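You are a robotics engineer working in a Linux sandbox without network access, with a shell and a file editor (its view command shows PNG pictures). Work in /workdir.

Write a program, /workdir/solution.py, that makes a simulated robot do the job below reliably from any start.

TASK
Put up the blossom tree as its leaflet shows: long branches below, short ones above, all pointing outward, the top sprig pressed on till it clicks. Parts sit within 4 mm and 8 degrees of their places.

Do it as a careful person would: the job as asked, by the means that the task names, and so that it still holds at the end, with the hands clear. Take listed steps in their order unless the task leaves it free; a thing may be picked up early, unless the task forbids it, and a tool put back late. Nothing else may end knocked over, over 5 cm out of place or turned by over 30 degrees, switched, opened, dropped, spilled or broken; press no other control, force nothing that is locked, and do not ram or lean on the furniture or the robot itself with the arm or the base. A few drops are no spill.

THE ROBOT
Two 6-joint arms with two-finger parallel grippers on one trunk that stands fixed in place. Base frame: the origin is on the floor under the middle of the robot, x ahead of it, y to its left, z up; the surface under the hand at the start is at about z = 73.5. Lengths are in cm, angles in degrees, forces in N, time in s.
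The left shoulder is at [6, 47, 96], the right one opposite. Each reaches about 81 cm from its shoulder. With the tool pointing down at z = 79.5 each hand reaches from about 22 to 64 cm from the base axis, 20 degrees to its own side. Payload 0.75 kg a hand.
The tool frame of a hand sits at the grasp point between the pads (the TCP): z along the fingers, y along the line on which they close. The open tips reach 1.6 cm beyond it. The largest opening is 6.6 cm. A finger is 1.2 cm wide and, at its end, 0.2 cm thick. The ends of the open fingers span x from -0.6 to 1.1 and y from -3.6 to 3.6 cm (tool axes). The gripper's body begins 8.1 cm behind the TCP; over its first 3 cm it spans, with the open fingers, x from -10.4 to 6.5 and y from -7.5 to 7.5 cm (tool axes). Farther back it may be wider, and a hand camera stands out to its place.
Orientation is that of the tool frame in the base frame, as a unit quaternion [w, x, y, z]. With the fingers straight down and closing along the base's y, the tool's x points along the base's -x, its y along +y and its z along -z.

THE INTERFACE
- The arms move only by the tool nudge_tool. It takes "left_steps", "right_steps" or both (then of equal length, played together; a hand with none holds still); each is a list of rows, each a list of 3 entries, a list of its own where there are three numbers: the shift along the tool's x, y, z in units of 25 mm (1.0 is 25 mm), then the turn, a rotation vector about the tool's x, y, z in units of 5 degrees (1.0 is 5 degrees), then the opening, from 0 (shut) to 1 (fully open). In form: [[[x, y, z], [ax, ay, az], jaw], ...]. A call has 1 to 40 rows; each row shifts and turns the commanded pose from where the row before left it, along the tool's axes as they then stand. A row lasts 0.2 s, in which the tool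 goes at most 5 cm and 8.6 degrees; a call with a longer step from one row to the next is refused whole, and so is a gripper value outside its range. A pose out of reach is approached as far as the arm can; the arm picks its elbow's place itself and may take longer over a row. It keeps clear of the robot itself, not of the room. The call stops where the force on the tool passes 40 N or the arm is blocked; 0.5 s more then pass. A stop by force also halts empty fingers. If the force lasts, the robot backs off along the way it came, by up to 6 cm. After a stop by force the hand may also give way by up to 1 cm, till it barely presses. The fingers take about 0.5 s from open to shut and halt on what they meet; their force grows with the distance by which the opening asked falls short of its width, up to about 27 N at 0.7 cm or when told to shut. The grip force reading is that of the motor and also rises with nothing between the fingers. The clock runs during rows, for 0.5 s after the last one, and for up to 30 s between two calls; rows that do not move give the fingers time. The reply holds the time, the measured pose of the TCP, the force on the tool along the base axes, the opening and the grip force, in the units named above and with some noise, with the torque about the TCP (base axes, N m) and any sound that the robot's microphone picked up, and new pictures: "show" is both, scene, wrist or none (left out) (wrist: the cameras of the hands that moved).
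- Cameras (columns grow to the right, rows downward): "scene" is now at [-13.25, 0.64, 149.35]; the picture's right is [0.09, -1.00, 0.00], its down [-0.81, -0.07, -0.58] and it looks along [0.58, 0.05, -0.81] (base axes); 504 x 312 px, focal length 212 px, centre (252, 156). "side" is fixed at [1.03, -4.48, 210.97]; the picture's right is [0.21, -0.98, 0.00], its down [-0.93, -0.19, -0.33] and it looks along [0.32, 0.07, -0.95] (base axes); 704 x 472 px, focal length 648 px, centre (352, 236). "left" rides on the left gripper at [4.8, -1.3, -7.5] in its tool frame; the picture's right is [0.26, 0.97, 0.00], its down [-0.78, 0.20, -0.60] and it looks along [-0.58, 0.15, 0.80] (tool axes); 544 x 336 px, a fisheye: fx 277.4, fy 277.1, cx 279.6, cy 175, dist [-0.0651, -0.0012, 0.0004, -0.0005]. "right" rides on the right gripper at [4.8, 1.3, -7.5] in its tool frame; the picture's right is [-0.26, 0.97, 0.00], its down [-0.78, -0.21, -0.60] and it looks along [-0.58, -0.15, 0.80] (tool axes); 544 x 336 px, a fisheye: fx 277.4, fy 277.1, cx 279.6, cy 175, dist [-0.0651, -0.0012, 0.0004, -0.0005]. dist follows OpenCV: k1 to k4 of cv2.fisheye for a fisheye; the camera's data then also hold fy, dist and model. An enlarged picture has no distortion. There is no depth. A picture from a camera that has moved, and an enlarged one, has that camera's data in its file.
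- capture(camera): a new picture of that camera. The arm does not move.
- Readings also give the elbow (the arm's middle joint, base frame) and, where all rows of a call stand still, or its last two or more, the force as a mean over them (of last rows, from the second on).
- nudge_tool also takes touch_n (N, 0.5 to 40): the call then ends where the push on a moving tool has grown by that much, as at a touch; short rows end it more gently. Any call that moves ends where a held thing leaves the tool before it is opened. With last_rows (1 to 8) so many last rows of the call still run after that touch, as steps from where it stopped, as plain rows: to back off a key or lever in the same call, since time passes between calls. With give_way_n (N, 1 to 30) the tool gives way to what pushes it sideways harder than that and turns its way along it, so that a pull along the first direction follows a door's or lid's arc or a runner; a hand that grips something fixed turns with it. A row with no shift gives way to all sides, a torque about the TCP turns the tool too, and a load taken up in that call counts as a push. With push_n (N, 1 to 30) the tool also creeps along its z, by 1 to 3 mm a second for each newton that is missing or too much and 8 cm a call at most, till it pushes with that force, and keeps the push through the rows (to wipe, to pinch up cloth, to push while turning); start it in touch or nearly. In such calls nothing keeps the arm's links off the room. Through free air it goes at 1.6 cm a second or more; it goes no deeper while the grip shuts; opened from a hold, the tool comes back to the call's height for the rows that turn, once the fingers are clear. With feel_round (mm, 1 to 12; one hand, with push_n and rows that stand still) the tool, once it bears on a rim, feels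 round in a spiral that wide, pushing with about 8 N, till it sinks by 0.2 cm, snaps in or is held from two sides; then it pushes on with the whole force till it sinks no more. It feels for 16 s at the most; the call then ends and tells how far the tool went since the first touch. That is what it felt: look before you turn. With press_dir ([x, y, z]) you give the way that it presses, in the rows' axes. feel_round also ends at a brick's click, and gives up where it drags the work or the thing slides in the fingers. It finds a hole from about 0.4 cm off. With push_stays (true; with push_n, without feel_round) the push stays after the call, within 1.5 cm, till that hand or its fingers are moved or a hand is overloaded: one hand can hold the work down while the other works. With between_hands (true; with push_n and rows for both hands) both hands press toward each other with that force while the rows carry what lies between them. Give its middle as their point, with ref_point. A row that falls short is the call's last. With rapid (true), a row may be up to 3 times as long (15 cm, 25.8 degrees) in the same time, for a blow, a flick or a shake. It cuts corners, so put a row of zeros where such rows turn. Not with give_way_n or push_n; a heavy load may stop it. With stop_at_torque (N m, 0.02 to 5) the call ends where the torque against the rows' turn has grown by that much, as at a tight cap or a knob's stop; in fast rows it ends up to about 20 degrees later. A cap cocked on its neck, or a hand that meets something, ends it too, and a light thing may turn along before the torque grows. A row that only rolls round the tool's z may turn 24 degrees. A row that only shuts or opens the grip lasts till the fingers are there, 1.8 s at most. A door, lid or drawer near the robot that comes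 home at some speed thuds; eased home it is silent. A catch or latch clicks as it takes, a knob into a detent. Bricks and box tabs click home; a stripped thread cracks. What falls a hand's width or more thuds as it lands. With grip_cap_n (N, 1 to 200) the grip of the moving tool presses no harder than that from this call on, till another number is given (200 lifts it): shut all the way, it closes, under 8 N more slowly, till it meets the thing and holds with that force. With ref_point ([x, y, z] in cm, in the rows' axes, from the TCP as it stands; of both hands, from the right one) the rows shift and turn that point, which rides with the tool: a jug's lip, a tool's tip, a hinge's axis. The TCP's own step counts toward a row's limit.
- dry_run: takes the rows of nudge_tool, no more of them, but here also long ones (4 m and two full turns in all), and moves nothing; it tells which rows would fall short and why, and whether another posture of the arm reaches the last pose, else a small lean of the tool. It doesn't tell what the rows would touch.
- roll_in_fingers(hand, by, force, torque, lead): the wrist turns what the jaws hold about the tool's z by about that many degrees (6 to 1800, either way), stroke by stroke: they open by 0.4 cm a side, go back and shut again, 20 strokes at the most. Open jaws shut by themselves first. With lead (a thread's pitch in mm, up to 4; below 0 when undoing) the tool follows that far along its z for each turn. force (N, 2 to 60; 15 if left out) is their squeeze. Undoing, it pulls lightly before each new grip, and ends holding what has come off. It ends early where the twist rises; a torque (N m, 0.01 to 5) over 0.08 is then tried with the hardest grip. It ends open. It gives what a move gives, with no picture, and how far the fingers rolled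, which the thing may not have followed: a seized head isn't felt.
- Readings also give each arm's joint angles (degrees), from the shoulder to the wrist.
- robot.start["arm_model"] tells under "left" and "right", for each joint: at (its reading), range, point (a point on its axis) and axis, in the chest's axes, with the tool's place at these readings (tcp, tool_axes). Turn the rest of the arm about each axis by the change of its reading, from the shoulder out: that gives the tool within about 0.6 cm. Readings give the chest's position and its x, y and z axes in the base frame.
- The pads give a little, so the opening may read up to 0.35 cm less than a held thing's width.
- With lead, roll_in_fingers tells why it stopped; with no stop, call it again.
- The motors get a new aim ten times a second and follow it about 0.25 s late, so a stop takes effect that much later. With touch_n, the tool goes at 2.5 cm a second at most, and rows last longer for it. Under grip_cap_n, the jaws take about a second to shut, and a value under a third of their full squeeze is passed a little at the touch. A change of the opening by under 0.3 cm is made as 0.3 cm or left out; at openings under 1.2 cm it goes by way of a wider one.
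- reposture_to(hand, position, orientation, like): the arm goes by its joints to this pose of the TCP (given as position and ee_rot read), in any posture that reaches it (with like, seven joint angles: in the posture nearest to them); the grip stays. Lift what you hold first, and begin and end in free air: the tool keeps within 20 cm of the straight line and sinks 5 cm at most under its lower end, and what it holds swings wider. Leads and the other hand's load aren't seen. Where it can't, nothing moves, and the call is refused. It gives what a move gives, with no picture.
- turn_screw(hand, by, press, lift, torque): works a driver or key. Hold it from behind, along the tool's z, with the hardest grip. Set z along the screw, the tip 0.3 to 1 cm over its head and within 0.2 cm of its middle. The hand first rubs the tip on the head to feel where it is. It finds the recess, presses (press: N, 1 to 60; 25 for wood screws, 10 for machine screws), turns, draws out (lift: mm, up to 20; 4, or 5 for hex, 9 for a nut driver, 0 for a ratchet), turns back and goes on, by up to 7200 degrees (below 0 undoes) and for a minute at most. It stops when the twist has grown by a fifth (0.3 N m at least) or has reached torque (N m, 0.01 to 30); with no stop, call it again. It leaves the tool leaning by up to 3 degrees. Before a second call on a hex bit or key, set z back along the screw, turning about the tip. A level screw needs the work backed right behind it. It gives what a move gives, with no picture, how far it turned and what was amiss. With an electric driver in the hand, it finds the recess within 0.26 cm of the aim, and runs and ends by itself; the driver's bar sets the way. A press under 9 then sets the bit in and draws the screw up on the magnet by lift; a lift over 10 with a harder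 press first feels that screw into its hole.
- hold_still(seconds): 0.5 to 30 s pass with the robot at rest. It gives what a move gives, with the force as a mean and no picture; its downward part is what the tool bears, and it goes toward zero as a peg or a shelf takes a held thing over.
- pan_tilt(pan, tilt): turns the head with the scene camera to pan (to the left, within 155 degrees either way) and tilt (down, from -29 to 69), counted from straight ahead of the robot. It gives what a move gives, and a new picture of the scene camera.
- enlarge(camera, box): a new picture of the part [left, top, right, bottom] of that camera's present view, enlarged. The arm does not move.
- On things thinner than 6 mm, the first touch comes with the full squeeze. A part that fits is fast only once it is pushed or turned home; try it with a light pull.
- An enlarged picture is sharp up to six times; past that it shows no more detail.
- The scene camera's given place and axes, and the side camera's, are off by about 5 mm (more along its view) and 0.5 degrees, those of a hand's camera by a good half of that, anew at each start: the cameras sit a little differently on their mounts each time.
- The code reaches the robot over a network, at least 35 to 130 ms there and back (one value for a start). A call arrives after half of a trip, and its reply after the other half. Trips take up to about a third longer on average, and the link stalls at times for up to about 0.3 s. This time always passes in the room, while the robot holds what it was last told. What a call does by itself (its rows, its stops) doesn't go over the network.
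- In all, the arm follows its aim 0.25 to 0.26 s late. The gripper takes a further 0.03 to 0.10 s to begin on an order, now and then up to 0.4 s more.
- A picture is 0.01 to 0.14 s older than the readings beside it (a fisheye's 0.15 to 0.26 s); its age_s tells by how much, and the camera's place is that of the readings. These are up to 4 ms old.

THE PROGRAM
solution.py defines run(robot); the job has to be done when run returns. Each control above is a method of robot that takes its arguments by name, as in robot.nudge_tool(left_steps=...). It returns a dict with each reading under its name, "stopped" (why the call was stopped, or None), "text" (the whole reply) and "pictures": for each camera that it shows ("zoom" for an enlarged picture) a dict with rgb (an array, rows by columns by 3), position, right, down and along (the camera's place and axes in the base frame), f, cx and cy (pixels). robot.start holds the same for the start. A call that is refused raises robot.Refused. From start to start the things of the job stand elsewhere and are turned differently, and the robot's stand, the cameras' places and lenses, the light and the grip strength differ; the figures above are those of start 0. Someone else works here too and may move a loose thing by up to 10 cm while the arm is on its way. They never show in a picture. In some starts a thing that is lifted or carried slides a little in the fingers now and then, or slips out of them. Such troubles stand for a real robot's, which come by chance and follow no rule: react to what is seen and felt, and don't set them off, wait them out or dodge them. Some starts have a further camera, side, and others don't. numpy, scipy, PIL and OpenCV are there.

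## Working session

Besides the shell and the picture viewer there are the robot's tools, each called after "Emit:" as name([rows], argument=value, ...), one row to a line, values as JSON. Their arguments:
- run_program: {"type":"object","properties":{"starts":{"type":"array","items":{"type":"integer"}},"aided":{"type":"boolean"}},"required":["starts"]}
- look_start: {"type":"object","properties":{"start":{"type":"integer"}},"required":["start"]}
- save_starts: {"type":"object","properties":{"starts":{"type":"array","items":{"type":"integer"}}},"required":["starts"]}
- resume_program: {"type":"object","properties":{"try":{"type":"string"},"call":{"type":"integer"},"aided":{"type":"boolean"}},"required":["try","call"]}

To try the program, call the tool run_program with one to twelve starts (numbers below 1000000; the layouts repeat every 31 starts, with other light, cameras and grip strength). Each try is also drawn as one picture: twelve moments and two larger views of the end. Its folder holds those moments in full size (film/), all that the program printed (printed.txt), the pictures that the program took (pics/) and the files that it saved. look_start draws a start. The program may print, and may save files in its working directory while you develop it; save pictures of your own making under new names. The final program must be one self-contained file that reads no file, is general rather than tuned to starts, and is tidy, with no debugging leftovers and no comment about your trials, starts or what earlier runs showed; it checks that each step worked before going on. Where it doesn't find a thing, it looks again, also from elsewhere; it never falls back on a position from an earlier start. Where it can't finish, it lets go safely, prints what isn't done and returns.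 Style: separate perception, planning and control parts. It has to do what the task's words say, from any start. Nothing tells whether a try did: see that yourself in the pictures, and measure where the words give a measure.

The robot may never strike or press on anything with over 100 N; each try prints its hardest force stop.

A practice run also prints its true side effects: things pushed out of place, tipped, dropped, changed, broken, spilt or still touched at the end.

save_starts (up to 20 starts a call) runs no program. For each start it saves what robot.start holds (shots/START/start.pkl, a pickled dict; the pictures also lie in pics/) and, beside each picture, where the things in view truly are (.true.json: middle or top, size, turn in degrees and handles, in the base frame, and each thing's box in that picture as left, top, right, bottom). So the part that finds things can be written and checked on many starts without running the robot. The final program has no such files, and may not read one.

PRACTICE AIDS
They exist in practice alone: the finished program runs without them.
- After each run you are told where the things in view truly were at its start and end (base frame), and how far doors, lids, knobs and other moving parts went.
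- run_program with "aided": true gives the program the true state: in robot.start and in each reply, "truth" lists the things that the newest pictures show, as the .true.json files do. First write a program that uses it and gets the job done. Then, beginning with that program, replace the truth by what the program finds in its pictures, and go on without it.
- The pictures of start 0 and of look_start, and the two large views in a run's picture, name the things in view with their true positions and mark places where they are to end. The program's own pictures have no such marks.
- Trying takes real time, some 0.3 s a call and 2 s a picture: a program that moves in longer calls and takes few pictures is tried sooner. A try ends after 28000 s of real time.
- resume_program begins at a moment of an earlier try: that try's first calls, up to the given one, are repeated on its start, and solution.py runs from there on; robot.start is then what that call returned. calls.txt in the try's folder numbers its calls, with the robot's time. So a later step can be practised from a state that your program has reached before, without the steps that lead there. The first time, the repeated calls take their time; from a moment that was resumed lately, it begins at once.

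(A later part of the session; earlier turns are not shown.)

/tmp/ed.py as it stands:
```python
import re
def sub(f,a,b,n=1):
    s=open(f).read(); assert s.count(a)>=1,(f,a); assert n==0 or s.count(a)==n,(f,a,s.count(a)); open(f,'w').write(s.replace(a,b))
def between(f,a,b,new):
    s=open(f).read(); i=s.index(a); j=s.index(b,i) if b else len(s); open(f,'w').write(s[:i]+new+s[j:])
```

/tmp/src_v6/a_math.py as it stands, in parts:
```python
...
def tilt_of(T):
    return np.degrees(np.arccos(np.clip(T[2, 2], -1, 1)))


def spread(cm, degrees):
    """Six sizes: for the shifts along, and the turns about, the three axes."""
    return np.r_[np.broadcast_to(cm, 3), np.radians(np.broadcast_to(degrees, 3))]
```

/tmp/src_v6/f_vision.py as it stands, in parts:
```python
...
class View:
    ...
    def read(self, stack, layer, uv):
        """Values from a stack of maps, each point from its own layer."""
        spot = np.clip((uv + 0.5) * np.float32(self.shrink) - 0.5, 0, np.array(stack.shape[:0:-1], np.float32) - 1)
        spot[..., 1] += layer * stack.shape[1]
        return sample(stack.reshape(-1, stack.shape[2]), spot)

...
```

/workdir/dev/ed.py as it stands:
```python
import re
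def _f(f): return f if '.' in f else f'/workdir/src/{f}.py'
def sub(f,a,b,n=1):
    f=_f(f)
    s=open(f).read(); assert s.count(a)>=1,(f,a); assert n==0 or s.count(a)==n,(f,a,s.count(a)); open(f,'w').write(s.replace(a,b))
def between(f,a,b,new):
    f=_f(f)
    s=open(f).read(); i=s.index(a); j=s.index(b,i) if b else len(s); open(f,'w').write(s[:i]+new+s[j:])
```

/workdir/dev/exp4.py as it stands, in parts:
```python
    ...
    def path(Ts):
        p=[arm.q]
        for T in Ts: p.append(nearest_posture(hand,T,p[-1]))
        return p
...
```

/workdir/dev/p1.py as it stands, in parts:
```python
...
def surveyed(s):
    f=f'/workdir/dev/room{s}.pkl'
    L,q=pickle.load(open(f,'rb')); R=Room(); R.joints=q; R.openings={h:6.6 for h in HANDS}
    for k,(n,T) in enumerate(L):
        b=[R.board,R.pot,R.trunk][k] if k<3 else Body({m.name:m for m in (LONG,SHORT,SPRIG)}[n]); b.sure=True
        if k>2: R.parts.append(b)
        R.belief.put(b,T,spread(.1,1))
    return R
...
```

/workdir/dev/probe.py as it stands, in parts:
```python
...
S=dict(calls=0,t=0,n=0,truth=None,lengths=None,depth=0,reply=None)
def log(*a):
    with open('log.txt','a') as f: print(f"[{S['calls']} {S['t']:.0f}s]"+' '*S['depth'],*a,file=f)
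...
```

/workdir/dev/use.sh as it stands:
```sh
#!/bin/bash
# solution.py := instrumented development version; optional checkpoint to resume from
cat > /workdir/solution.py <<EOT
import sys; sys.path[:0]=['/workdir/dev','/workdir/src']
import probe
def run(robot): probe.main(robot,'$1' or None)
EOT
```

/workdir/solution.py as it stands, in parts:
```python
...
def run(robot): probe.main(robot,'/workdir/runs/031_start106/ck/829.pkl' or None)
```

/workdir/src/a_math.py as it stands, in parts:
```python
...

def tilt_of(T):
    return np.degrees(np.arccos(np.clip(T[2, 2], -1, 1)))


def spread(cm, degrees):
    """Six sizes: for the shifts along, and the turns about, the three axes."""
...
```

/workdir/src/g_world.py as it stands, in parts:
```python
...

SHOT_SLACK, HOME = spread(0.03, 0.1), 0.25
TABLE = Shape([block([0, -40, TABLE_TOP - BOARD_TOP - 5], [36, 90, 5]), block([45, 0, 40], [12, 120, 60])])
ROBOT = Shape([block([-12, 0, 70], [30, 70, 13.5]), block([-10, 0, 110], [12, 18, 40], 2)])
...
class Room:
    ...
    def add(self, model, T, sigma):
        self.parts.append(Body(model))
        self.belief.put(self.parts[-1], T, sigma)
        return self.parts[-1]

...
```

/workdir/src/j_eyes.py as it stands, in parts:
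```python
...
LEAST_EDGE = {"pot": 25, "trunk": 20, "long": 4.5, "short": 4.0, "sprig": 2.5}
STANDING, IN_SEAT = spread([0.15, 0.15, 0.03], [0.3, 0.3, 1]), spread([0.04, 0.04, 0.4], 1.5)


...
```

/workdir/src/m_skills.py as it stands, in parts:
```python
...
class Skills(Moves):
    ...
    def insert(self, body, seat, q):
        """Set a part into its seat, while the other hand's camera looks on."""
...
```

```bash
cd /workdir && cat > /tmp/e7.py <<'EOF'
import sys; sys.path.insert(0,'/workdir/dev')
from ed import *
line='STANDING, IN_SEAT = spread([0.15, 0.15, 0.03], [0.3, 0.3, 1]), spread([0.04, 0.04, 0.4], 1.5)\n'
sub('j_eyes',line,'')
sub('g_world','SHOT_SLACK, HOME = spread(0.03, 0.1), 0.25\n','SHOT_SLACK, HOME = spread(0.03, 0.1), 0.25\n'+line)
EOF
dev/py /tmp/e7.py; cat > dev/lint.py <<'EOF'
# undefined globals, unused names and unused locals in the built file
import subprocess,sys,dis,builtins,re,ast,types
subprocess.run([sys.executable,'/workdir/dev/build.py','/tmp/built.py'])
src=open('/tmp/built.py').read(); code=compile(src,'b','exec'); G={}; exec(code,G)
def walk(c):
    yield c
    for k in c.co_consts:
        if isinstance(k,types.CodeType): yield from walk(k)
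for c in walk(code):
    for i in dis.get_instructions(c):
        if i.opname=='LOAD_GLOBAL' and i.argval not in G and not hasattr(builtins,i.argval): print('undefined',i.argval,c.co_name)
tree=ast.parse(src); names=set()
for n in ast.walk(tree):
    if isinstance(n,(ast.FunctionDef,ast.ClassDef)): names.add(n.name)
    if isinstance(n,ast.FunctionDef):
        st={x.id for x in ast.walk(n) if isinstance(x,ast.Name) and isinstance(x.ctx,ast.Store)}|{a.arg for a in n.args.args}; ld={x.id for x in ast.walk(n) if isinstance(x,ast.Name) and isinstance(x.ctx,ast.Load)}
        if st-ld-{'_','self'}: print('unused local',n.name,st-ld-{'_','self'})
for n in names|{g for g in G if not g.startswith('__')}:
    if len(re.findall(r'\b'+n+r'\b',src))<2 and not n.startswith('__'): print('unused',n)
attrs={n.attr for n in ast.walk(tree) if isinstance(n,ast.Attribute) and isinstance(n.ctx,ast.Load) and isinstance(n.value,ast.Name) and n.value.id in('self','room','planner','eyes','arm','belief','job')}
made=names|{n.attr for n in ast.walk(tree) if isinstance(n,ast.Attribute) and isinstance(n.ctx,ast.Store)}
print('unknown attributes',attrs-made, 'longest line',max(map(len,src.splitlines())))
EOF
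dev/py dev/lint.py; sed -n 1,8p src/j_eyes.py
```

```text
/tmp/built.py 2862 lines
unused tilt_of
unknown attributes {'SIDES'} longest line 154
from g_world import *

HEAD_PAN, HEAD_TILT, TILE = -3, 50, (105, 65)
GOOD_MATCH = 0.55
LEAST_EDGE = {"pot": 25, "trunk": 20, "long": 4.5, "short": 4.0, "sprig": 2.5}


class Eyes:
```

Emit:
resume_program(try="031_start106", call=829)

```text
start 106: the program ran to its end; ended at 1872 s after 155 calls; force stops 0; side effects: none; picture: runs/033_start106/film.png
truly, at the start (base frame, cm): blue glazed pot middle [60.2, -7.2, 77.1], turned -3.0 degrees; tree trunk middle [41.0, -5.9, 82.7], turned -159.0 degrees; long branch middle [33.1, 19.9, 75.4], turned -119.0 degrees; long branch middle [42.4, 25.6, 75.3], turned 69.0 degrees; long branch middle [53.6, 7.1, 75.9], turned 97.0 degrees; long branch middle [63.9, 25.0, 75.8], turned 125.0 degrees; short branch middle [36.6, -24.6, 76.4], turned 86.0 degrees; short branch middle [43.8, -20.6, 78.7], turned -88.0 degrees; short branch middle [52.3, -20.4, 78.7], turned -88.0 degrees; top sprig middle [38.4, 5.0, 75.5], turned 92.0 degrees; blossom tree work board middle [59.9, -1.5, 75.4], turned -88.0 degrees
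truly, at the end (base frame, cm): blue glazed pot middle [57.1, -8.1, 77.1], turned 22.0 degrees; tree trunk middle [57.1, -8.1, 85.0], turned 111.0 degrees; long branch middle [66.6, -12.4, 87.4], turned -24.0 degrees; long branch middle [47.6, -3.8, 87.2], turned 156.0 degrees; long branch middle [61.4, 1.4, 86.6], turned 66.0 degrees; long branch middle [52.9, -17.6, 86.4], turned -114.0 degrees; short branch middle [55.2, -2.4, 91.5], turned 111.0 degrees; short branch middle [52.5, -11.8, 92.3], turned -139.0 degrees; short branch middle [63.1, -8.3, 91.9], turned 1.0 degrees; top sprig middle [57.4, -8.0, 95.8], turned 20.0 degrees
truly, parts that move: red gift box left front ear turns from 90 (shut) to 0 (open) degrees: -0 at the start, -0 to -0 on the way, -0 at the end; red gift box front wall turns from 90 (shut) to 0 (open) degrees: 0 at the start, 0 to 0 on the way, 0 at the end; red gift box right front ear turns from 90 (shut) to 0 (open) degrees: -0 at the start, -0 to -0 on the way, -0 at the end
Setback: the long and its seat can't be made out together.
Setback: the long and its seat can't be made out together.
Setback: the long and its seat can't be made out together.
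DONE
off 0.00/0.0 0.00/0.0 0.00/0.0 0.00/0.0 0.00/0.0 0.00/0.0 0.00/0.0 0.00/0.0 cpu 29 wall 277
```

```bash
cd /workdir && cat > /tmp/e8.py <<'EOF'
import sys; sys.path.insert(0,'/workdir/dev')
from ed import *
sub('a_math','''def tilt_of(T):
    return np.degrees(np.arccos(np.clip(T[2, 2], -1, 1)))


''','')
d='\ndef tilt_of(T): return np.degrees(np.arccos(np.clip(T[2, 2], -1, 1)))\n'
open('/workdir/dev/vis.py','a').write(d)
sub('/workdir/dev/probe.py','def log(*a):',d[1:]+'def log(*a):')
EOF
dev/py /tmp/e8.py; dev/py dev/lint.py; rm -rf /tmp/src_v7; cp -r src /tmp/src_v7; dev/use.sh
```

```text
/tmp/built.py 2858 lines
unknown attributes {'SIDES'} longest line 154
```

Emit:
run_program(starts=[105,106,108,109,110,111,112,136,137,138,140,143])

```text
start 105: the program ran to its end; ended at 1910 s after 944 calls; force stops 0; side effects: none; picture: runs/034_start105/film.png
truly, at the start (base frame, cm): blue glazed pot middle [48.5, 0.8, 77.1], turned 91.0 degrees; tree trunk middle [32.8, -0.5, 82.7], turned 69.0 degrees; long branch middle [33.5, 32.6, 75.1], turned -149.0 degrees; long branch middle [39.7, 14.1, 78.8], turned 90.0 degrees; long branch middle [48.9, 14.2, 78.8], turned 90.0 degrees; long branch middle [58.1, 14.3, 78.8], turned 90.0 degrees; short branch middle [50.2, -19.5, 76.0], turned -46.0 degrees; short branch middle [44.0, -13.4, 76.4], turned 13.0 degrees; short branch middle [51.6, -39.9, 75.1], turned -55.0 degrees; top sprig middle [62.3, -17.1, 75.5], turned 93.0 degrees; blossom tree work board middle [56.2, -5.7, 75.4], turned -90.0 degrees
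truly, at the end (base frame, cm): blue glazed pot middle [48.5, 0.8, 77.1], turned 91.0 degrees; tree trunk middle [48.4, 0.8, 85.0], turned 2.0 degrees; long branch middle [41.4, -6.9, 87.4], turned -133.0 degrees; long branch middle [55.5, 8.5, 87.2], turned 47.0 degrees; long branch middle [40.8, 7.9, 86.4], turned 137.0 degrees; long branch middle [56.1, -6.2, 86.6], turned -43.0 degrees; short branch middle [46.4, 6.4, 92.3], turned 112.0 degrees; short branch middle [46.4, -4.8, 91.9], turned -108.0 degrees; short branch middle [54.4, 0.8, 91.5], turned 2.0 degrees; top sprig middle [48.4, 1.0, 95.8], turned 105.0 degrees
Setback: the trunk is not where it was.
Setback: the right hand's camera has seen too little.
Setback: the trunk and its seat can't be made out together.
Setback: the trunk and its seat can't be made out together.
Setback: the left hand was held up on its way.
Setback: the fingers missed the short.
Setback: the fingers missed the short.
DONE
off 0.00/0.0 0.00/0.0 0.00/0.0 0.00/0.0 0.00/0.0 0.00/0.0 0.00/0.0 0.00/0.0 cpu 534 wall 3112

start 106: the program ran to its end; ended at 1680 s after 889 calls; force stops 0; side effects: none; picture: runs/034_start106/film.png
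truly, at the start (base frame, cm): blue glazed pot middle [60.2, -7.2, 77.1], turned -3.0 degrees; tree trunk middle [41.0, -5.9, 82.7], turned -159.0 degrees; long branch middle [33.1, 19.9, 75.4], turned -119.0 degrees; long branch middle [42.4, 25.6, 75.3], turned 69.0 degrees; long branch middle [53.6, 7.1, 75.9], turned 97.0 degrees; long branch middle [63.9, 25.0, 75.8], turned 125.0 degrees; short branch middle [36.6, -24.6, 76.4], turned 86.0 degrees; short branch middle [43.8, -20.6, 78.7], turned -88.0 degrees; short branch middle [52.3, -20.4, 78.7], turned -88.0 degrees; top sprig middle [38.4, 5.0, 75.5], turned 92.0 degrees; blossom tree work board middle [59.9, -1.5, 75.4], turned -88.0 degrees
truly, at the end (base frame, cm): blue glazed pot middle [50.6, -8.0, 77.1], turned 5.0 degrees; tree trunk middle [50.5, -8.0, 85.0], turned 5.0 degrees; long branch middle [58.5, -14.7, 86.6], turned -40.0 degrees; long branch middle [43.8, -16.0, 87.4], turned -130.0 degrees; long branch middle [57.2, 0.0, 87.2], turned 50.0 degrees; long branch middle [42.5, -1.3, 86.4], turned 140.0 degrees; short branch middle [48.2, -2.5, 92.3], turned 115.0 degrees; short branch middle [56.5, -7.7, 91.5], turned 5.0 degrees; short branch middle [48.7, -13.7, 91.9], turned -105.0 degrees; top sprig middle [50.4, -7.8, 95.8], turned 106.0 degrees
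truly, parts that move: red gift box right front ear turns from 90 (shut) to 0 (open) degrees: -0 at the start, -0 to -0 on the way, -0 at the end; red gift box front wall turns from 90 (shut) to 0 (open) degrees: 0 at the start, 0 to 0 on the way, 0 at the end; red gift box left front ear turns from 90 (shut) to 0 (open) degrees: -0 at the start, -0 to -0 on the way, -0 at the end
Setback: the right arm can't reach that far.
Setback: the left hand was held up on its way.
Setback: the right arm stopped: stopped in row 4 (right hand): the held thing left the tool; the commanded pose is now the measured one.
Setback: the fingers missed the short.
Setback: the fingers missed the short.
Setback: the fingers missed the short.
Setback: the fingers missed the short.
Setback: the fingers missed the short.
Setback: the fingers missed the short.
Setback: the fingers missed the short.
Setback: the fingers missed the short.
Setback: the fingers missed the short.
Setback: the short is not where it was.
DONE
off 0.00/0.0 0.00/0.0 0.00/0.0 0.00/0.0 0.00/0.0 0.00/0.0 0.00/0.0 0.00/0.0 cpu 296 wall 2141

start 108: the program ran to its end; ended at 951 s after 513 calls; force stops 0; side effects: none; picture: runs/034_start108/film.png
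truly, at the start (base frame, cm): blue glazed pot middle [53.8, -0.9, 77.1], turned -90.0 degrees; tree trunk middle [40.6, -6.4, 82.7], turned -4.0 degrees; long branch middle [34.4, 19.0, 78.8], turned 90.0 degrees; long branch middle [43.6, 19.0, 78.8], turned 90.0 degrees; long branch middle [52.8, 19.0, 78.8], turned 90.0 degrees; long branch middle [67.1, 32.6, 75.1], turned -56.0 degrees; short branch middle [50.0, -33.4, 74.9], turned 168.0 degrees; short branch middle [41.4, -34.3, 75.5], turned 100.0 degrees; short branch middle [31.4, -0.3, 75.9], turned 131.0 degrees; top sprig middle [60.3, -12.9, 75.5], turned 79.0 degrees; blossom tree work board middle [59.8, -1.0, 75.4], turned -90.0 degrees
truly, at the end (base frame, cm): blue glazed pot middle [47.4, -4.5, 77.1], turned -87.0 degrees; tree trunk middle [47.4, -4.5, 85.0], turned 1.0 degrees; long branch middle [40.2, -12.1, 87.4], turned -134.0 degrees; long branch middle [39.8, 2.7, 86.4], turned 136.0 degrees; long branch middle [54.6, 3.0, 87.2], turned 46.0 degrees; long branch middle [55.0, -11.7, 86.6], turned -44.0 degrees; short branch middle [45.4, 1.1, 92.3], turned 111.0 degrees; short branch middle [45.3, -10.1, 91.9], turned -109.0 degrees; short branch middle [53.4, -4.6, 91.5], turned 1.0 degrees; top sprig middle [47.4, -4.3, 95.8], turned 74.0 degrees
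truly, parts that move: red gift box right front ear turns from 90 (shut) to 0 (open) degrees: -0 at the start, -0 to -0 on the way, -0 at the end; red gift box front wall turns from 90 (shut) to 0 (open) degrees: 0 at the start, 0 to 0 on the way, 0 at the end; red gift box left front ear turns from 90 (shut) to 0 (open) degrees: -0 at the start, -0 to -0 on the way, -0 at the end
DONE
off 0.00/0.0 0.00/0.0 0.00/0.0 0.00/0.0 0.00/0.0 0.00/0.0 0.00/0.0 0.00/0.0 cpu 134 wall 1317

start 109: the program ran to its end; ended at 1020 s after 581 calls; force stops 0; side effects: none; picture: runs/034_start109/film.png
truly, at the start (base frame, cm): blue glazed pot middle [61.3, -14.6, 77.1], turned -23.0 degrees; tree trunk middle [40.4, -10.2, 82.7], turned 11.0 degrees; long branch middle [36.0, 16.6, 78.8], turned 88.0 degrees; long branch middle [46.0, 20.8, 75.6], turned 103.0 degrees; long branch middle [54.4, 16.0, 78.8], turned 88.0 degrees; long branch middle [54.8, 27.9, 75.1], turned -36.0 degrees; short branch middle [32.6, -30.0, 76.3], turned -29.0 degrees; short branch middle [52.8, 1.7, 76.4], turned 86.0 degrees; short branch middle [36.7, 1.3, 76.4], turned 38.0 degrees; top sprig middle [50.9, -32.1, 75.2], turned -26.0 degrees; blossom tree work board middle [60.9, -4.1, 75.4], turned -92.0 degrees
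truly, at the end (base frame, cm): blue glazed pot middle [51.0, -8.4, 77.1], turned -9.0 degrees; tree trunk middle [51.1, -8.4, 85.0], turned -9.0 degrees; long branch middle [44.9, 0.0, 86.4], turned 126.0 degrees; long branch middle [59.5, -2.2, 87.2], turned 36.0 degrees; long branch middle [57.3, -16.8, 86.6], turned -54.0 degrees; long branch middle [42.7, -14.6, 87.4], turned -144.0 degrees; short branch middle [48.0, -13.5, 91.9], turned -119.0 degrees; short branch middle [50.1, -2.5, 92.3], turned 101.0 degrees; short branch middle [56.9, -9.5, 91.5], turned -9.0 degrees; top sprig middle [51.1, -8.1, 95.8], turned 78.0 degrees
truly, parts that move: red gift box right front ear turns from 90 (shut) to 0 (open) degrees: -0 at the start, -0 to -0 on the way, -0 at the end; red gift box front wall turns from 90 (shut) to 0 (open) degrees: 0 at the start, 0 to 0 on the way, 0 at the end; red gift box left front ear turns from 90 (shut) to 0 (open) degrees: -0 at the start, -0 to -0 on the way, -0 at the end
Setback: the left arm stopped: stopped in row 7 (left hand): the held thing left the tool; the commanded pose is now the measured one.
DONE
off 0.00/0.0 0.00/0.0 0.00/0.0 0.00/0.0 0.00/0.0 0.00/0.0 0.00/0.0 0.00/0.0 cpu 171 wall 1464

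start 110: the program ran to its end; ended at 851 s after 507 calls; force stops 0; side effects: none; picture: runs/034_start110/film.png
truly, at the start (base frame, cm): blue glazed pot middle [53.7, -4.5, 77.1], turned -105.0 degrees; tree trunk middle [35.6, -7.5, 82.7], turned -13.0 degrees; long branch middle [33.0, 24.6, 75.3], turned 77.0 degrees; long branch middle [35.8, 6.6, 76.0], turned 169.0 degrees; long branch middle [46.6, 25.6, 75.3], turned 103.0 degrees; long branch middle [61.1, 18.3, 78.8], turned 92.0 degrees; short branch middle [42.1, -33.7, 75.5], turned -9.0 degrees; short branch middle [52.3, -27.0, 75.9], turned -117.0 degrees; short branch middle [52.7, -22.4, 76.0], turned 147.0 degrees; top sprig middle [47.1, 7.6, 75.5], turned -99.0 degrees; blossom tree work board middle [59.9, -1.7, 75.4], turned -88.0 degrees
truly, at the end (base frame, cm): blue glazed pot middle [53.7, -4.5, 77.1], turned -105.0 degrees; tree trunk middle [53.7, -4.5, 85.0], turned -16.0 degrees; long branch middle [48.5, 4.5, 86.4], turned 119.0 degrees; long branch middle [44.6, -9.7, 87.4], turned -151.0 degrees; long branch middle [58.8, -13.6, 86.6], turned -61.0 degrees; long branch middle [62.8, 0.6, 87.2], turned 29.0 degrees; short branch middle [53.4, 1.4, 92.3], turned 94.0 degrees; short branch middle [50.0, -9.3, 91.9], turned -126.0 degrees; short branch middle [59.4, -6.4, 91.5], turned -16.0 degrees; top sprig middle [53.7, -4.3, 95.8], turned 73.0 degrees
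truly, parts that move: red gift box right front ear turns from 90 (shut) to 0 (open) degrees: -0 at the start, -0 to -0 on the way, -0 at the end; red gift box front wall turns from 90 (shut) to 0 (open) degrees: 0 at the start, 0 to 0 on the way, 0 at the end; red gift box left front ear turns from 90 (shut) to 0 (open) degrees: -0 at the start, -0 to -0 on the way, -0 at the end
Setback: the left arm stopped: stopped in row 4 (left hand): the held thing left the tool; the commanded pose is now the measured one.
DONE
off 0.00/0.0 0.00/0.0 0.00/0.0 0.00/0.0 0.00/0.0 0.00/0.0 0.00/0.0 0.00/0.0 cpu 127 wall 1225

start 111: the program ran to its end; ended at 779 s after 450 calls; force stops 0; side effects: none; picture: runs/034_start111/film.png
truly, at the start (base frame, cm): blue glazed pot middle [49.7, -7.2, 77.1], turned 30.0 degrees; tree trunk middle [31.5, -5.1, 82.9], turned -89.0 degrees; long branch middle [28.9, 6.9, 76.6], turned -88.0 degrees; long branch middle [38.4, 14.9, 78.8], turned 91.0 degrees; long branch middle [47.6, 15.0, 78.8], turned 91.0 degrees; long branch middle [59.5, 22.7, 75.4], turned 180.0 degrees; short branch middle [28.3, -12.5, 76.4], turned -158.0 degrees; short branch middle [30.1, -33.6, 75.5], turned 59.0 degrees; short branch middle [49.3, -29.6, 76.4], turned -127.0 degrees; top sprig middle [42.0, -27.8, 75.5], turned -23.0 degrees; blossom tree work board middle [55.0, -4.8, 75.4], turned -89.0 degrees
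truly, at the end (base frame, cm): blue glazed pot middle [49.7, -7.2, 77.1], turned 30.0 degrees; tree trunk middle [49.7, -7.2, 85.0], turned -150.0 degrees; long branch middle [59.8, -10.0, 86.4], turned -15.0 degrees; long branch middle [47.0, -17.2, 87.2], turned -105.0 degrees; long branch middle [39.7, -4.5, 86.6], turned 165.0 degrees; long branch middle [52.5, 2.9, 87.4], turned 75.0 degrees; short branch middle [44.4, -9.9, 91.5], turned -150.0 degrees; short branch middle [49.0, -1.3, 91.9], turned 100.0 degrees; short branch middle [54.1, -11.2, 92.3], turned -40.0 degrees; top sprig middle [49.9, -7.0, 95.8], turned 57.0 degrees
DONE
off 0.00/0.0 0.00/0.0 0.00/0.0 0.00/0.0 0.00/0.0 0.00/0.0 0.00/0.0 0.00/0.0 cpu 105 wall 1067

start 112: the program ran to its end; ended at 1195 s after 667 calls; force stops 0; side effects: none; picture: runs/034_start112/film.png
truly, at the start (base frame, cm): blue glazed pot middle [63.9, -15.2, 77.1], turned 75.0 degrees; tree trunk middle [53.0, 1.5, 78.8], turned -65.0 degrees; long branch middle [35.5, 18.2, 75.4], turned 116.0 degrees; long branch middle [43.3, 19.1, 75.4], turned 44.0 degrees; long branch middle [54.7, 12.1, 78.8], turned 92.0 degrees; long branch middle [63.9, 12.3, 78.8], turned 92.0 degrees; short branch middle [36.2, -29.0, 76.0], turned 128.0 degrees; short branch middle [50.1, -29.5, 76.4], turned 108.0 degrees; short branch middle [58.0, -33.7, 76.3], turned -100.0 degrees; top sprig middle [47.8, -18.7, 75.5], turned -148.0 degrees; blossom tree work board middle [62.4, -7.7, 75.4], turned -88.0 degrees
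truly, at the end (base frame, cm): blue glazed pot middle [53.7, -13.7, 77.1], turned 109.0 degrees; tree trunk middle [53.7, -13.7, 85.0], turned 19.0 degrees; long branch middle [58.2, -4.3, 87.2], turned 64.0 degrees; long branch middle [44.3, -9.2, 86.4], turned 154.0 degrees; long branch middle [63.1, -18.2, 86.6], turned -26.0 degrees; long branch middle [49.2, -23.1, 87.4], turned -116.0 degrees; short branch middle [53.4, -19.6, 91.9], turned -91.0 degrees; short branch middle [50.1, -8.9, 92.3], turned 129.0 degrees; short branch middle [59.4, -11.9, 91.5], turned 19.0 degrees; top sprig middle [53.7, -13.4, 95.8], turned 85.0 degrees
truly, parts that move: red gift box front wall turns from 90 (shut) to 0 (open) degrees: 0 at the start, 0 to 0 on the way, 0 at the end; red gift box left front ear turns from 90 (shut) to 0 (open) degrees: -0 at the start, -0 to -0 on the way, -0 at the end; red gift box right front ear turns from 90 (shut) to 0 (open) degrees: -0 at the start, -0 to -0 on the way, -0 at the end
DONE
off 0.00/0.0 0.00/0.0 0.00/0.0 0.00/0.0 0.00/0.0 0.00/0.0 0.00/0.0 0.00/0.0 cpu 188 wall 1676

start 136: the program ran to its end; ended at 1268 s after 785 calls; force stops 0; side effects: none; picture: runs/034_start136/film.png
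truly, at the start (base frame, cm): blue glazed pot middle [48.5, 0.8, 77.1], turned 91.0 degrees; tree trunk middle [32.8, -0.5, 82.7], turned 69.0 degrees; long branch middle [33.5, 32.6, 75.1], turned -149.0 degrees; long branch middle [39.7, 14.1, 78.8], turned 90.0 degrees; long branch middle [48.9, 14.2, 78.8], turned 90.0 degrees; long branch middle [58.1, 14.3, 78.8], turned 90.0 degrees; short branch middle [50.2, -19.5, 76.0], turned -46.0 degrees; short branch middle [44.0, -13.4, 76.4], turned 13.0 degrees; short branch middle [51.6, -39.9, 75.1], turned -55.0 degrees; top sprig middle [62.3, -17.1, 75.5], turned 93.0 degrees; blossom tree work board middle [56.2, -5.7, 75.4], turned -90.0 degrees
truly, at the end (base frame, cm): blue glazed pot middle [48.4, 0.8, 77.1], turned 91.0 degrees; tree trunk middle [48.5, 0.8, 85.0], turned 89.0 degrees; long branch middle [41.1, 8.2, 87.2], turned 134.0 degrees; long branch middle [55.8, -6.6, 87.4], turned -45.0 degrees; long branch middle [55.9, 8.1, 86.6], turned 44.0 degrees; long branch middle [41.0, -6.5, 86.4], turned -136.0 degrees; short branch middle [48.7, 6.8, 91.5], turned 89.0 degrees; short branch middle [42.8, -1.0, 92.3], turned -161.0 degrees; short branch middle [54.0, -1.5, 91.9], turned -21.0 degrees; top sprig middle [48.2, 0.8, 95.8], turned 180.0 degrees
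Setback: the long does not go in.
Setback: the long does not go in.
Setback: the long does not go in.
Setback: the right arm stopped: stopped in row 6 (right hand): the held thing left the tool; the commanded pose is now the measured one.
DONE
off 0.00/0.0 0.00/0.0 0.00/0.0 0.00/0.0 0.00/0.0 0.00/0.0 0.00/0.0 0.00/0.0 cpu 168 wall 1740

start 137: the program ran to its end; ended at 906 s after 509 calls; force stops 0; side effects: none; picture: runs/034_start137/film.png
truly, at the start (base frame, cm): blue glazed pot middle [60.2, -7.2, 77.1], turned -3.0 degrees; tree trunk middle [41.0, -5.9, 82.7], turned -159.0 degrees; long branch middle [33.1, 19.9, 75.4], turned -119.0 degrees; long branch middle [42.4, 25.6, 75.3], turned 69.0 degrees; long branch middle [53.6, 7.1, 75.9], turned 97.0 degrees; long branch middle [63.9, 25.0, 75.8], turned 125.0 degrees; short branch middle [36.6, -24.6, 76.4], turned 86.0 degrees; short branch middle [43.8, -20.6, 78.7], turned -88.0 degrees; short branch middle [52.3, -20.4, 78.7], turned -88.0 degrees; top sprig middle [38.4, 5.0, 75.5], turned 92.0 degrees; blossom tree work board middle [59.9, -1.5, 75.4], turned -88.0 degrees
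truly, at the end (base frame, cm): blue glazed pot middle [52.7, -7.9, 77.1], turned -5.0 degrees; tree trunk middle [52.7, -7.8, 85.0], turned 85.0 degrees; long branch middle [59.4, -15.8, 87.4], turned -50.0 degrees; long branch middle [44.7, -14.5, 86.4], turned -140.0 degrees; long branch middle [60.7, -1.1, 86.6], turned 40.0 degrees; long branch middle [46.0, 0.1, 87.2], turned 130.0 degrees; short branch middle [46.9, -9.1, 92.3], turned -165.0 degrees; short branch middle [53.4, -1.9, 91.5], turned 85.0 degrees; short branch middle [58.0, -10.6, 91.9], turned -25.0 degrees; top sprig middle [52.5, -7.7, 95.8], turned 150.0 degrees
truly, parts that move: red gift box right front ear turns from 90 (shut) to 0 (open) degrees: -0 at the start, -0 to -0 on the way, -0 at the end; red gift box front wall turns from 90 (shut) to 0 (open) degrees: 0 at the start, 0 to 0 on the way, 0 at the end; red gift box left front ear turns from 90 (shut) to 0 (open) degrees: -0 at the start, -0 to -0 on the way, -0 at the end
DONE
off 0.00/0.0 0.00/0.0 0.00/0.0 0.00/0.0 0.00/0.0 0.00/0.0 0.00/0.0 0.00/0.0 cpu 153 wall 1293

start 138: the program ran to its end; ended at 941 s after 560 calls; force stops 0; side effects: none; picture: runs/034_start138/film.png
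truly, at the start (base frame, cm): blue glazed pot middle [50.6, 6.5, 77.1], turned 75.0 degrees; tree trunk middle [34.1, -3.3, 82.7], turned -8.0 degrees; long branch middle [30.9, 21.5, 76.5], turned 77.0 degrees; long branch middle [40.4, 23.7, 78.8], turned 88.0 degrees; long branch middle [49.6, 23.4, 78.8], turned 88.0 degrees; long branch middle [60.6, 30.3, 75.4], turned 41.0 degrees; short branch middle [33.8, -19.2, 76.4], turned 125.0 degrees; short branch middle [39.2, 8.4, 76.4], turned 115.0 degrees; short branch middle [50.2, -36.5, 75.0], turned 17.0 degrees; top sprig middle [52.1, -14.7, 75.5], turned -37.0 degrees; blossom tree work board middle [56.0, 3.2, 75.4], turned -92.0 degrees
truly, at the end (base frame, cm): blue glazed pot middle [50.6, 6.5, 77.1], turned 75.0 degrees; tree trunk middle [50.6, 6.5, 85.0], turned 76.0 degrees; long branch middle [56.0, -2.4, 87.4], turned -59.0 degrees; long branch middle [59.5, 12.0, 86.6], turned 31.0 degrees; long branch middle [45.2, 15.5, 87.2], turned 121.0 degrees; long branch middle [41.7, 1.1, 86.4], turned -149.0 degrees; short branch middle [55.4, 3.0, 91.9], turned -34.0 degrees; short branch middle [52.2, 12.3, 91.5], turned 76.0 degrees; short branch middle [44.6, 6.1, 92.3], turned -174.0 degrees; top sprig middle [50.3, 6.5, 95.8], turned -172.0 degrees
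Setback: the left arm can't reach that far.
Setback: the left arm can't reach that far.
Setback: the fingers missed the long.
Setback: the left arm can't reach that far.
Setback: the left arm can't reach that far.
Setback: the left arm can't reach that far.
DONE
off 0.00/0.0 0.00/0.0 0.00/0.0 0.00/0.0 0.00/0.0 0.00/0.0 0.00/0.0 0.00/0.0 cpu 154 wall 1283

start 140: the program ran to its end; ended at 995 s after 568 calls; force stops 0; side effects: none; picture: runs/034_start140/film.png
truly, at the start (base frame, cm): blue glazed pot middle [61.3, -14.6, 77.1], turned -23.0 degrees; tree trunk middle [40.4, -10.2, 82.7], turned 11.0 degrees; long branch middle [36.0, 16.6, 78.8], turned 88.0 degrees; long branch middle [46.0, 20.8, 75.6], turned 103.0 degrees; long branch middle [54.4, 16.0, 78.8], turned 88.0 degrees; long branch middle [54.8, 27.9, 75.1], turned -36.0 degrees; short branch middle [32.6, -30.0, 76.3], turned -29.0 degrees; short branch middle [52.8, 1.7, 76.4], turned 86.0 degrees; short branch middle [36.7, 1.3, 76.4], turned 38.0 degrees; top sprig middle [50.9, -32.1, 75.2], turned -26.0 degrees; blossom tree work board middle [60.9, -4.1, 75.4], turned -92.0 degrees
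truly, at the end (base frame, cm): blue glazed pot middle [54.5, -10.0, 77.1], turned -6.0 degrees; tree trunk middle [54.5, -10.0, 85.0], turned -6.0 degrees; long branch middle [47.9, -1.9, 86.4], turned 129.0 degrees; long branch middle [62.6, -3.4, 87.2], turned 39.0 degrees; long branch middle [61.1, -18.1, 86.6], turned -51.0 degrees; long branch middle [46.4, -16.6, 87.4], turned -141.0 degrees; short branch middle [51.6, -15.3, 91.9], turned -116.0 degrees; short branch middle [53.3, -4.2, 92.3], turned 104.0 degrees; short branch middle [60.4, -10.8, 91.5], turned -6.0 degrees; top sprig middle [54.5, -9.7, 95.8], turned 76.0 degrees
truly, parts that move: red gift box left front ear turns from 90 (shut) to 0 (open) degrees: -0 at the start, -0 to -0 on the way, -0 at the end; red gift box front wall turns from 90 (shut) to 0 (open) degrees: 0 at the start, 0 to 0 on the way, 0 at the end; red gift box right front ear turns from 90 (shut) to 0 (open) degrees: -0 at the start, -0 to -0 on the way, -0 at the end
Setback: the right arm stopped: stopped in row 6 (right hand): the held thing left the tool; the commanded pose is now the measured one.
DONE
off 0.00/0.0 0.00/0.0 0.00/0.0 0.00/0.0 0.00/0.0 0.00/0.0 0.00/0.0 0.00/0.0 cpu 197 wall 1444

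start 143: the program ran to its end; ended at 1116 s after 606 calls; force stops 0; side effects: none; picture: runs/034_start143/film.png
truly, at the start (base frame, cm): blue glazed pot middle [63.9, -15.2, 77.1], turned 75.0 degrees; tree trunk middle [53.0, 1.5, 78.8], turned -65.0 degrees; long branch middle [35.5, 18.1, 75.4], turned 116.0 degrees; long branch middle [43.3, 19.0, 75.4], turned 44.0 degrees; long branch middle [54.8, 12.0, 78.8], turned 92.0 degrees; long branch middle [64.0, 12.3, 78.8], turned 92.0 degrees; short branch middle [36.2, -29.0, 76.0], turned 128.0 degrees; short branch middle [50.0, -29.5, 76.4], turned 108.0 degrees; short branch middle [58.0, -33.7, 76.3], turned -100.0 degrees; top sprig middle [47.8, -18.7, 75.5], turned -148.0 degrees; blossom tree work board middle [62.4, -7.7, 75.4], turned -88.0 degrees
truly, at the end (base frame, cm): blue glazed pot middle [53.2, -13.3, 77.1], turned 109.0 degrees; tree trunk middle [53.2, -13.3, 85.0], turned 19.0 degrees; long branch middle [57.8, -4.0, 87.2], turned 64.0 degrees; long branch middle [43.8, -8.8, 86.4], turned 154.0 degrees; long branch middle [62.5, -17.9, 86.6], turned -26.0 degrees; long branch middle [48.6, -22.7, 87.4], turned -116.0 degrees; short branch middle [52.8, -19.3, 91.9], turned -91.0 degrees; short branch middle [49.6, -8.5, 92.3], turned 129.0 degrees; short branch middle [58.9, -11.7, 91.5], turned 19.0 degrees; top sprig middle [53.2, -13.1, 95.8], turned 80.0 degrees
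truly, parts that move: red gift box left front ear turns from 90 (shut) to 0 (open) degrees: -0 at the start, -0 to -0 on the way, -0 at the end; red gift box front wall turns from 90 (shut) to 0 (open) degrees: 0 at the start, 0 to 0 on the way, 0 at the end; red gift box right front ear turns from 90 (shut) to 0 (open) degrees: -0 at the start, -0 to -0 on the way, -0 at the end
Setback: the left arm stopped: stopped in row 12 (left hand): the held thing left the tool; the commanded pose is now the measured one.
DONE
off 0.00/0.0 0.00/0.0 0.00/0.0 0.00/0.0 0.00/0.0 0.00/0.0 0.00/0.0 0.00/0.0 cpu 179 wall 1583
```

```bash
cd /workdir && ls && ls runs | tail -30 && wc -l src/*.py && diff -r src /tmp/src_v7 && echo same
```

```text
dev
pics
runs
shots
solution.py
src
start0
029_start101
029_start102
029_start103
029_start104
029_start93
029_start94
029_start95
029_start96
029_start97
029_start98
029_start99
030_start101
031_start105
031_start106
031_start107
031_start108
032_start106
033_start106
034_start105
034_start106
034_start108
034_start109
034_start110
034_start111
034_start112
034_start136
034_start137
034_start138
034_start140
034_start143
   114 src/a_math.py
    68 src/b_arm.py
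   120 src/c_shapes.py
   138 src/d_models.py
    86 src/e_kit.py
   253 src/f_vision.py
   289 src/g_world.py
   132 src/h_motion.py
   106 src/i_grasps.py
   314 src/j_eyes.py
   165 src/k_control.py
   388 src/l_plan.py
   386 src/m_skills.py
   237 src/n_job.py
  2796 total
Binary files src/__pycache__/a_math.cpython-313.pyc and /tmp/src_v7/__pycache__/a_math.cpython-313.pyc differ
```

```bash
cd /workdir && for s in 105 106; do echo == $s; grep -E "SETBACK|pick_up|draw_out|hand_over|insert|lay_down|slide_tree|poke |push_in|revisit|search|heard" runs/034_start$s/log.txt | cut -c1-200; done
```

```text
== 105
[17 32s] SETBACK the trunk is not where it was
[34 65s] SETBACK the right hand's camera has seen too little
[111 252s] search ['trunk']
[263 596s] search ['trunk']
[372 856s] pick_up trunk right site0 cost 0.3
[378 875s]  slide pick_up [ 0.02 -0.24  0.57] 0.6d F [0.2, -0.3, -5.8]
[380 875s] insert trunk  [ 38  45  51  41  61 -67]
[394 908s]  SETBACK the trunk and its seat can't be made out together
[408 931s] insert trunk  [ 40  50  38  30  71 -57]
[421 970s]  SETBACK the trunk and its seat can't be made out together
[434 990s] insert trunk  [ 40  49  39  28  71 -56]
[479 1083s] pick_up long left site0 cost 25.4
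[484 1100s]  draw_out long
[487 1104s]   SETBACK the left hand was held up on its way
[507 1143s] pick_up long left site0 cost 26.5
[512 1161s]  draw_out long
[520 1169s] lay_down long
[530 1196s] pick_up long left site0 cost 24.3
[535 1212s]  draw_out long
[543 1219s] lay_down long
[555 1256s] pick_up long left site0 cost 2.9
[560 1277s]  draw_out long
[568 1284s] insert long  [47 30 83 -3 38  6]
[593 1320s] pick_up long left site2 cost 1.2
[601 1336s] insert long  [52 46 50  2 62 99]
[626 1371s] pick_up long left site2 cost 1.2
[634 1387s] insert long  [42 44 54 -6 60 90]
[658 1416s] pick_up long left site1 cost 4.7
[666 1432s] hand_over long site2 [  58   41   90  116   28 -123] [  17   39  101   72   93 -128]
[679 1455s] insert long  [43 55 34 -1 71 84]
[703 1492s] pick_up short right site2 cost 2.9
[710 1509s]  SETBACK the fingers missed the short
[723 1530s] pick_up short right site2 cost 4.7
[730 1548s]  SETBACK the fingers missed the short
[745 1564s] pick_up short right site1 cost 5.5
[753 1581s] hand_over short site2 [ 24  33 114 -86 -62 149] [ 69  40 103  18 -41  39]
[765 1602s] insert short  [ 54  32  77 152 -24 -22]
[789 1634s] pick_up short right site1 cost 10.2
[797 1648s] hand_over short site2 [  17   24   91   43   95 -101] [  73   41   79   55  -32 -135]
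[809 1668s] insert short  [  38   36   69 -144  -36    6]
[834 1702s] pick_up short right site-1R cost 27.1
[842 1718s] hand_over short site2 [ 38  34  80  92  52 -96] [ 27  27 106 -76 -72 101]
[855 1748s] insert short  [ 66  54  55 102 -91  -1]
[881 1794s] pick_up sprig right site0 cost 24.6
[890 1814s] lay_down sprig
[900 1833s] pick_up sprig right site0 cost 2.1
[909 1853s] insert sprig  [ 60  37  73 -67  45  89]
[929 1891s]   !! nudge_tool None heard: snap
== 106
[69 155s] pick_up trunk right site0 cost 0.7
[75 171s]  slide pick_up [-0.31 -0.08  0.39] 0.6d F [-0.1, 0.3, -4.7]
[77 171s] insert trunk  [  45   45   51  -39   54 -119]
[91 201s]   SETBACK the right arm can't reach that far
[104 224s] hand_over trunk site2 [ 57  29 110  16 -24 -81] [ 51  21  82  -9  63 -52]
[118 248s] insert trunk  [ 44  51  74  -9 -23   6]
[151 287s]   SETBACK the left hand was held up on its way
[164 302s] hand_over trunk site0 [ 39  46  80 -76 -48 -15] [ 31  11 136 132  44 -60]
[176 320s] insert trunk  [ 27  49  43  37  59 123]
[200 352s] slide_tree trunk left site3 cost 4.8 
[206 386s]  slide slide_tree [-0.08  3.37  0.11] 3.3d F [12.7, -6.9, -5.6]
[207 390s]  slide slide_tree [-0.13  3.23  0.17] 3.0d F [1.5, 6.9, 1.0]
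[212 394s] slide_tree trunk left site3 cost 4.4 
[218 430s]  slide slide_tree [-0.14  2.47  0.6 ] 2.4d F [10.9, -5.2, -5.3]
[219 433s]  slide slide_tree [-0.19  3.01  0.64] 3.1d F [9.4, -4.0, -3.1]
[224 438s] pick_up short right site0 cost 24.6
[230 450s]  draw_out short
[238 457s] lay_down short
[239 463s]  SETBACK the right arm stopped: stopped in row 4 (right hand): the held thing left the tool; the commanded pose is now the measured one
[253 477s] search ['short']
[269 502s] pick_up long left site2 cost 2.1
[277 519s] insert long  [ 59  52  51 -25  29 -51]
[301 552s] pick_up long left site3 cost 2.2
[309 565s] insert long  [ 42  44  78 -32 -14 -75]
[333 592s] pick_up long left site0 cost 4.4
[341 606s] hand_over long site3 [  34   29   87 -153  -40  -79] [ 60  40  75 121 -27  13]
[353 622s] insert long  [31 35 73 13 43 59]
[378 657s] pick_up long left site2 cost 9.7
[386 673s] hand_over long site1 [  36   50   95  139   62 -101] [46 39 57  6 60 50]
[398 692s] hand_over long site0 [ 46  38  91 112  38  69] [  19   45  102   98   89 -128]
[411 719s] insert long  [  54   47   53   -9   51 -161]
[449 768s] pick_up short right site2 cost 4.7
[458 785s] insert short  [  57   32  102   50  -50 -108]
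[482 826s] pick_up short right site1 cost 5.5
[490 841s] hand_over short site2 [ 56  29 104   5 -34 -61] [ 23  31  92  78  82 115]
[503 866s] insert short  [ 62  52  50 -68  34  11]
[529 909s] pick_up short right site2 cost 12.6
[538 941s]  SETBACK the fingers missed the short
[551 962s] pick_up short right site2 cost 13.8
[559 988s]  SETBACK the fingers missed the short
[572 1010s] pick_up short right site2 cost 16.1
[580 1034s]  SETBACK the fingers missed the short
[593 1054s] pick_up short right site2 cost 19.1
[600 1078s]  SETBACK the fingers missed the short
[613 1102s] pick_up short right site2 cost 21.8
[621 1128s]  SETBACK the fingers missed the short
[633 1148s] pick_up short right site2 cost 26.7
[641 1174s]  SETBACK the fingers missed the short
[654 1199s] pick_up short right site2 cost 21.8
[663 1227s]  SETBACK the fingers missed the short
[676 1252s] pick_up short right site2 cost 28.3
[684 1277s]  SETBACK the fingers missed the short
[697 1303s] pick_up short right site2 cost 30.8
[706 1330s]  SETBACK the fingers missed the short
[719 1352s] pick_up short right site-1R cost 39.9
[721 1365s]  SETBACK the short is not where it was
[737 1392s] pick_up short right site2 cost 25.5
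[744 1415s]  draw_out short
[752 1444s] hand_over short site1 [ 76  51  65 102 -52  83] [ 12  27 121  91  79 108]
[765 1471s] hand_over short site2 [ 22  43  84  72  95 125] [ 71  35 105  39 -43 -38]
[779 1494s] insert short  [  43   48   37  -15   76 -141]
[804 1527s] pick_up sprig left site0 cost 24.8
[813 1549s] lay_down sprig
[824 1576s] pick_up sprig left site0 cost 24.4
[832 1590s] lay_down sprig
[842 1604s] pick_up sprig left site0 cost 8.9
[850 1619s] insert sprig  [ 65  61  35 -72  60  85]
[873 1661s]   !! nudge_tool None heard: snap
```

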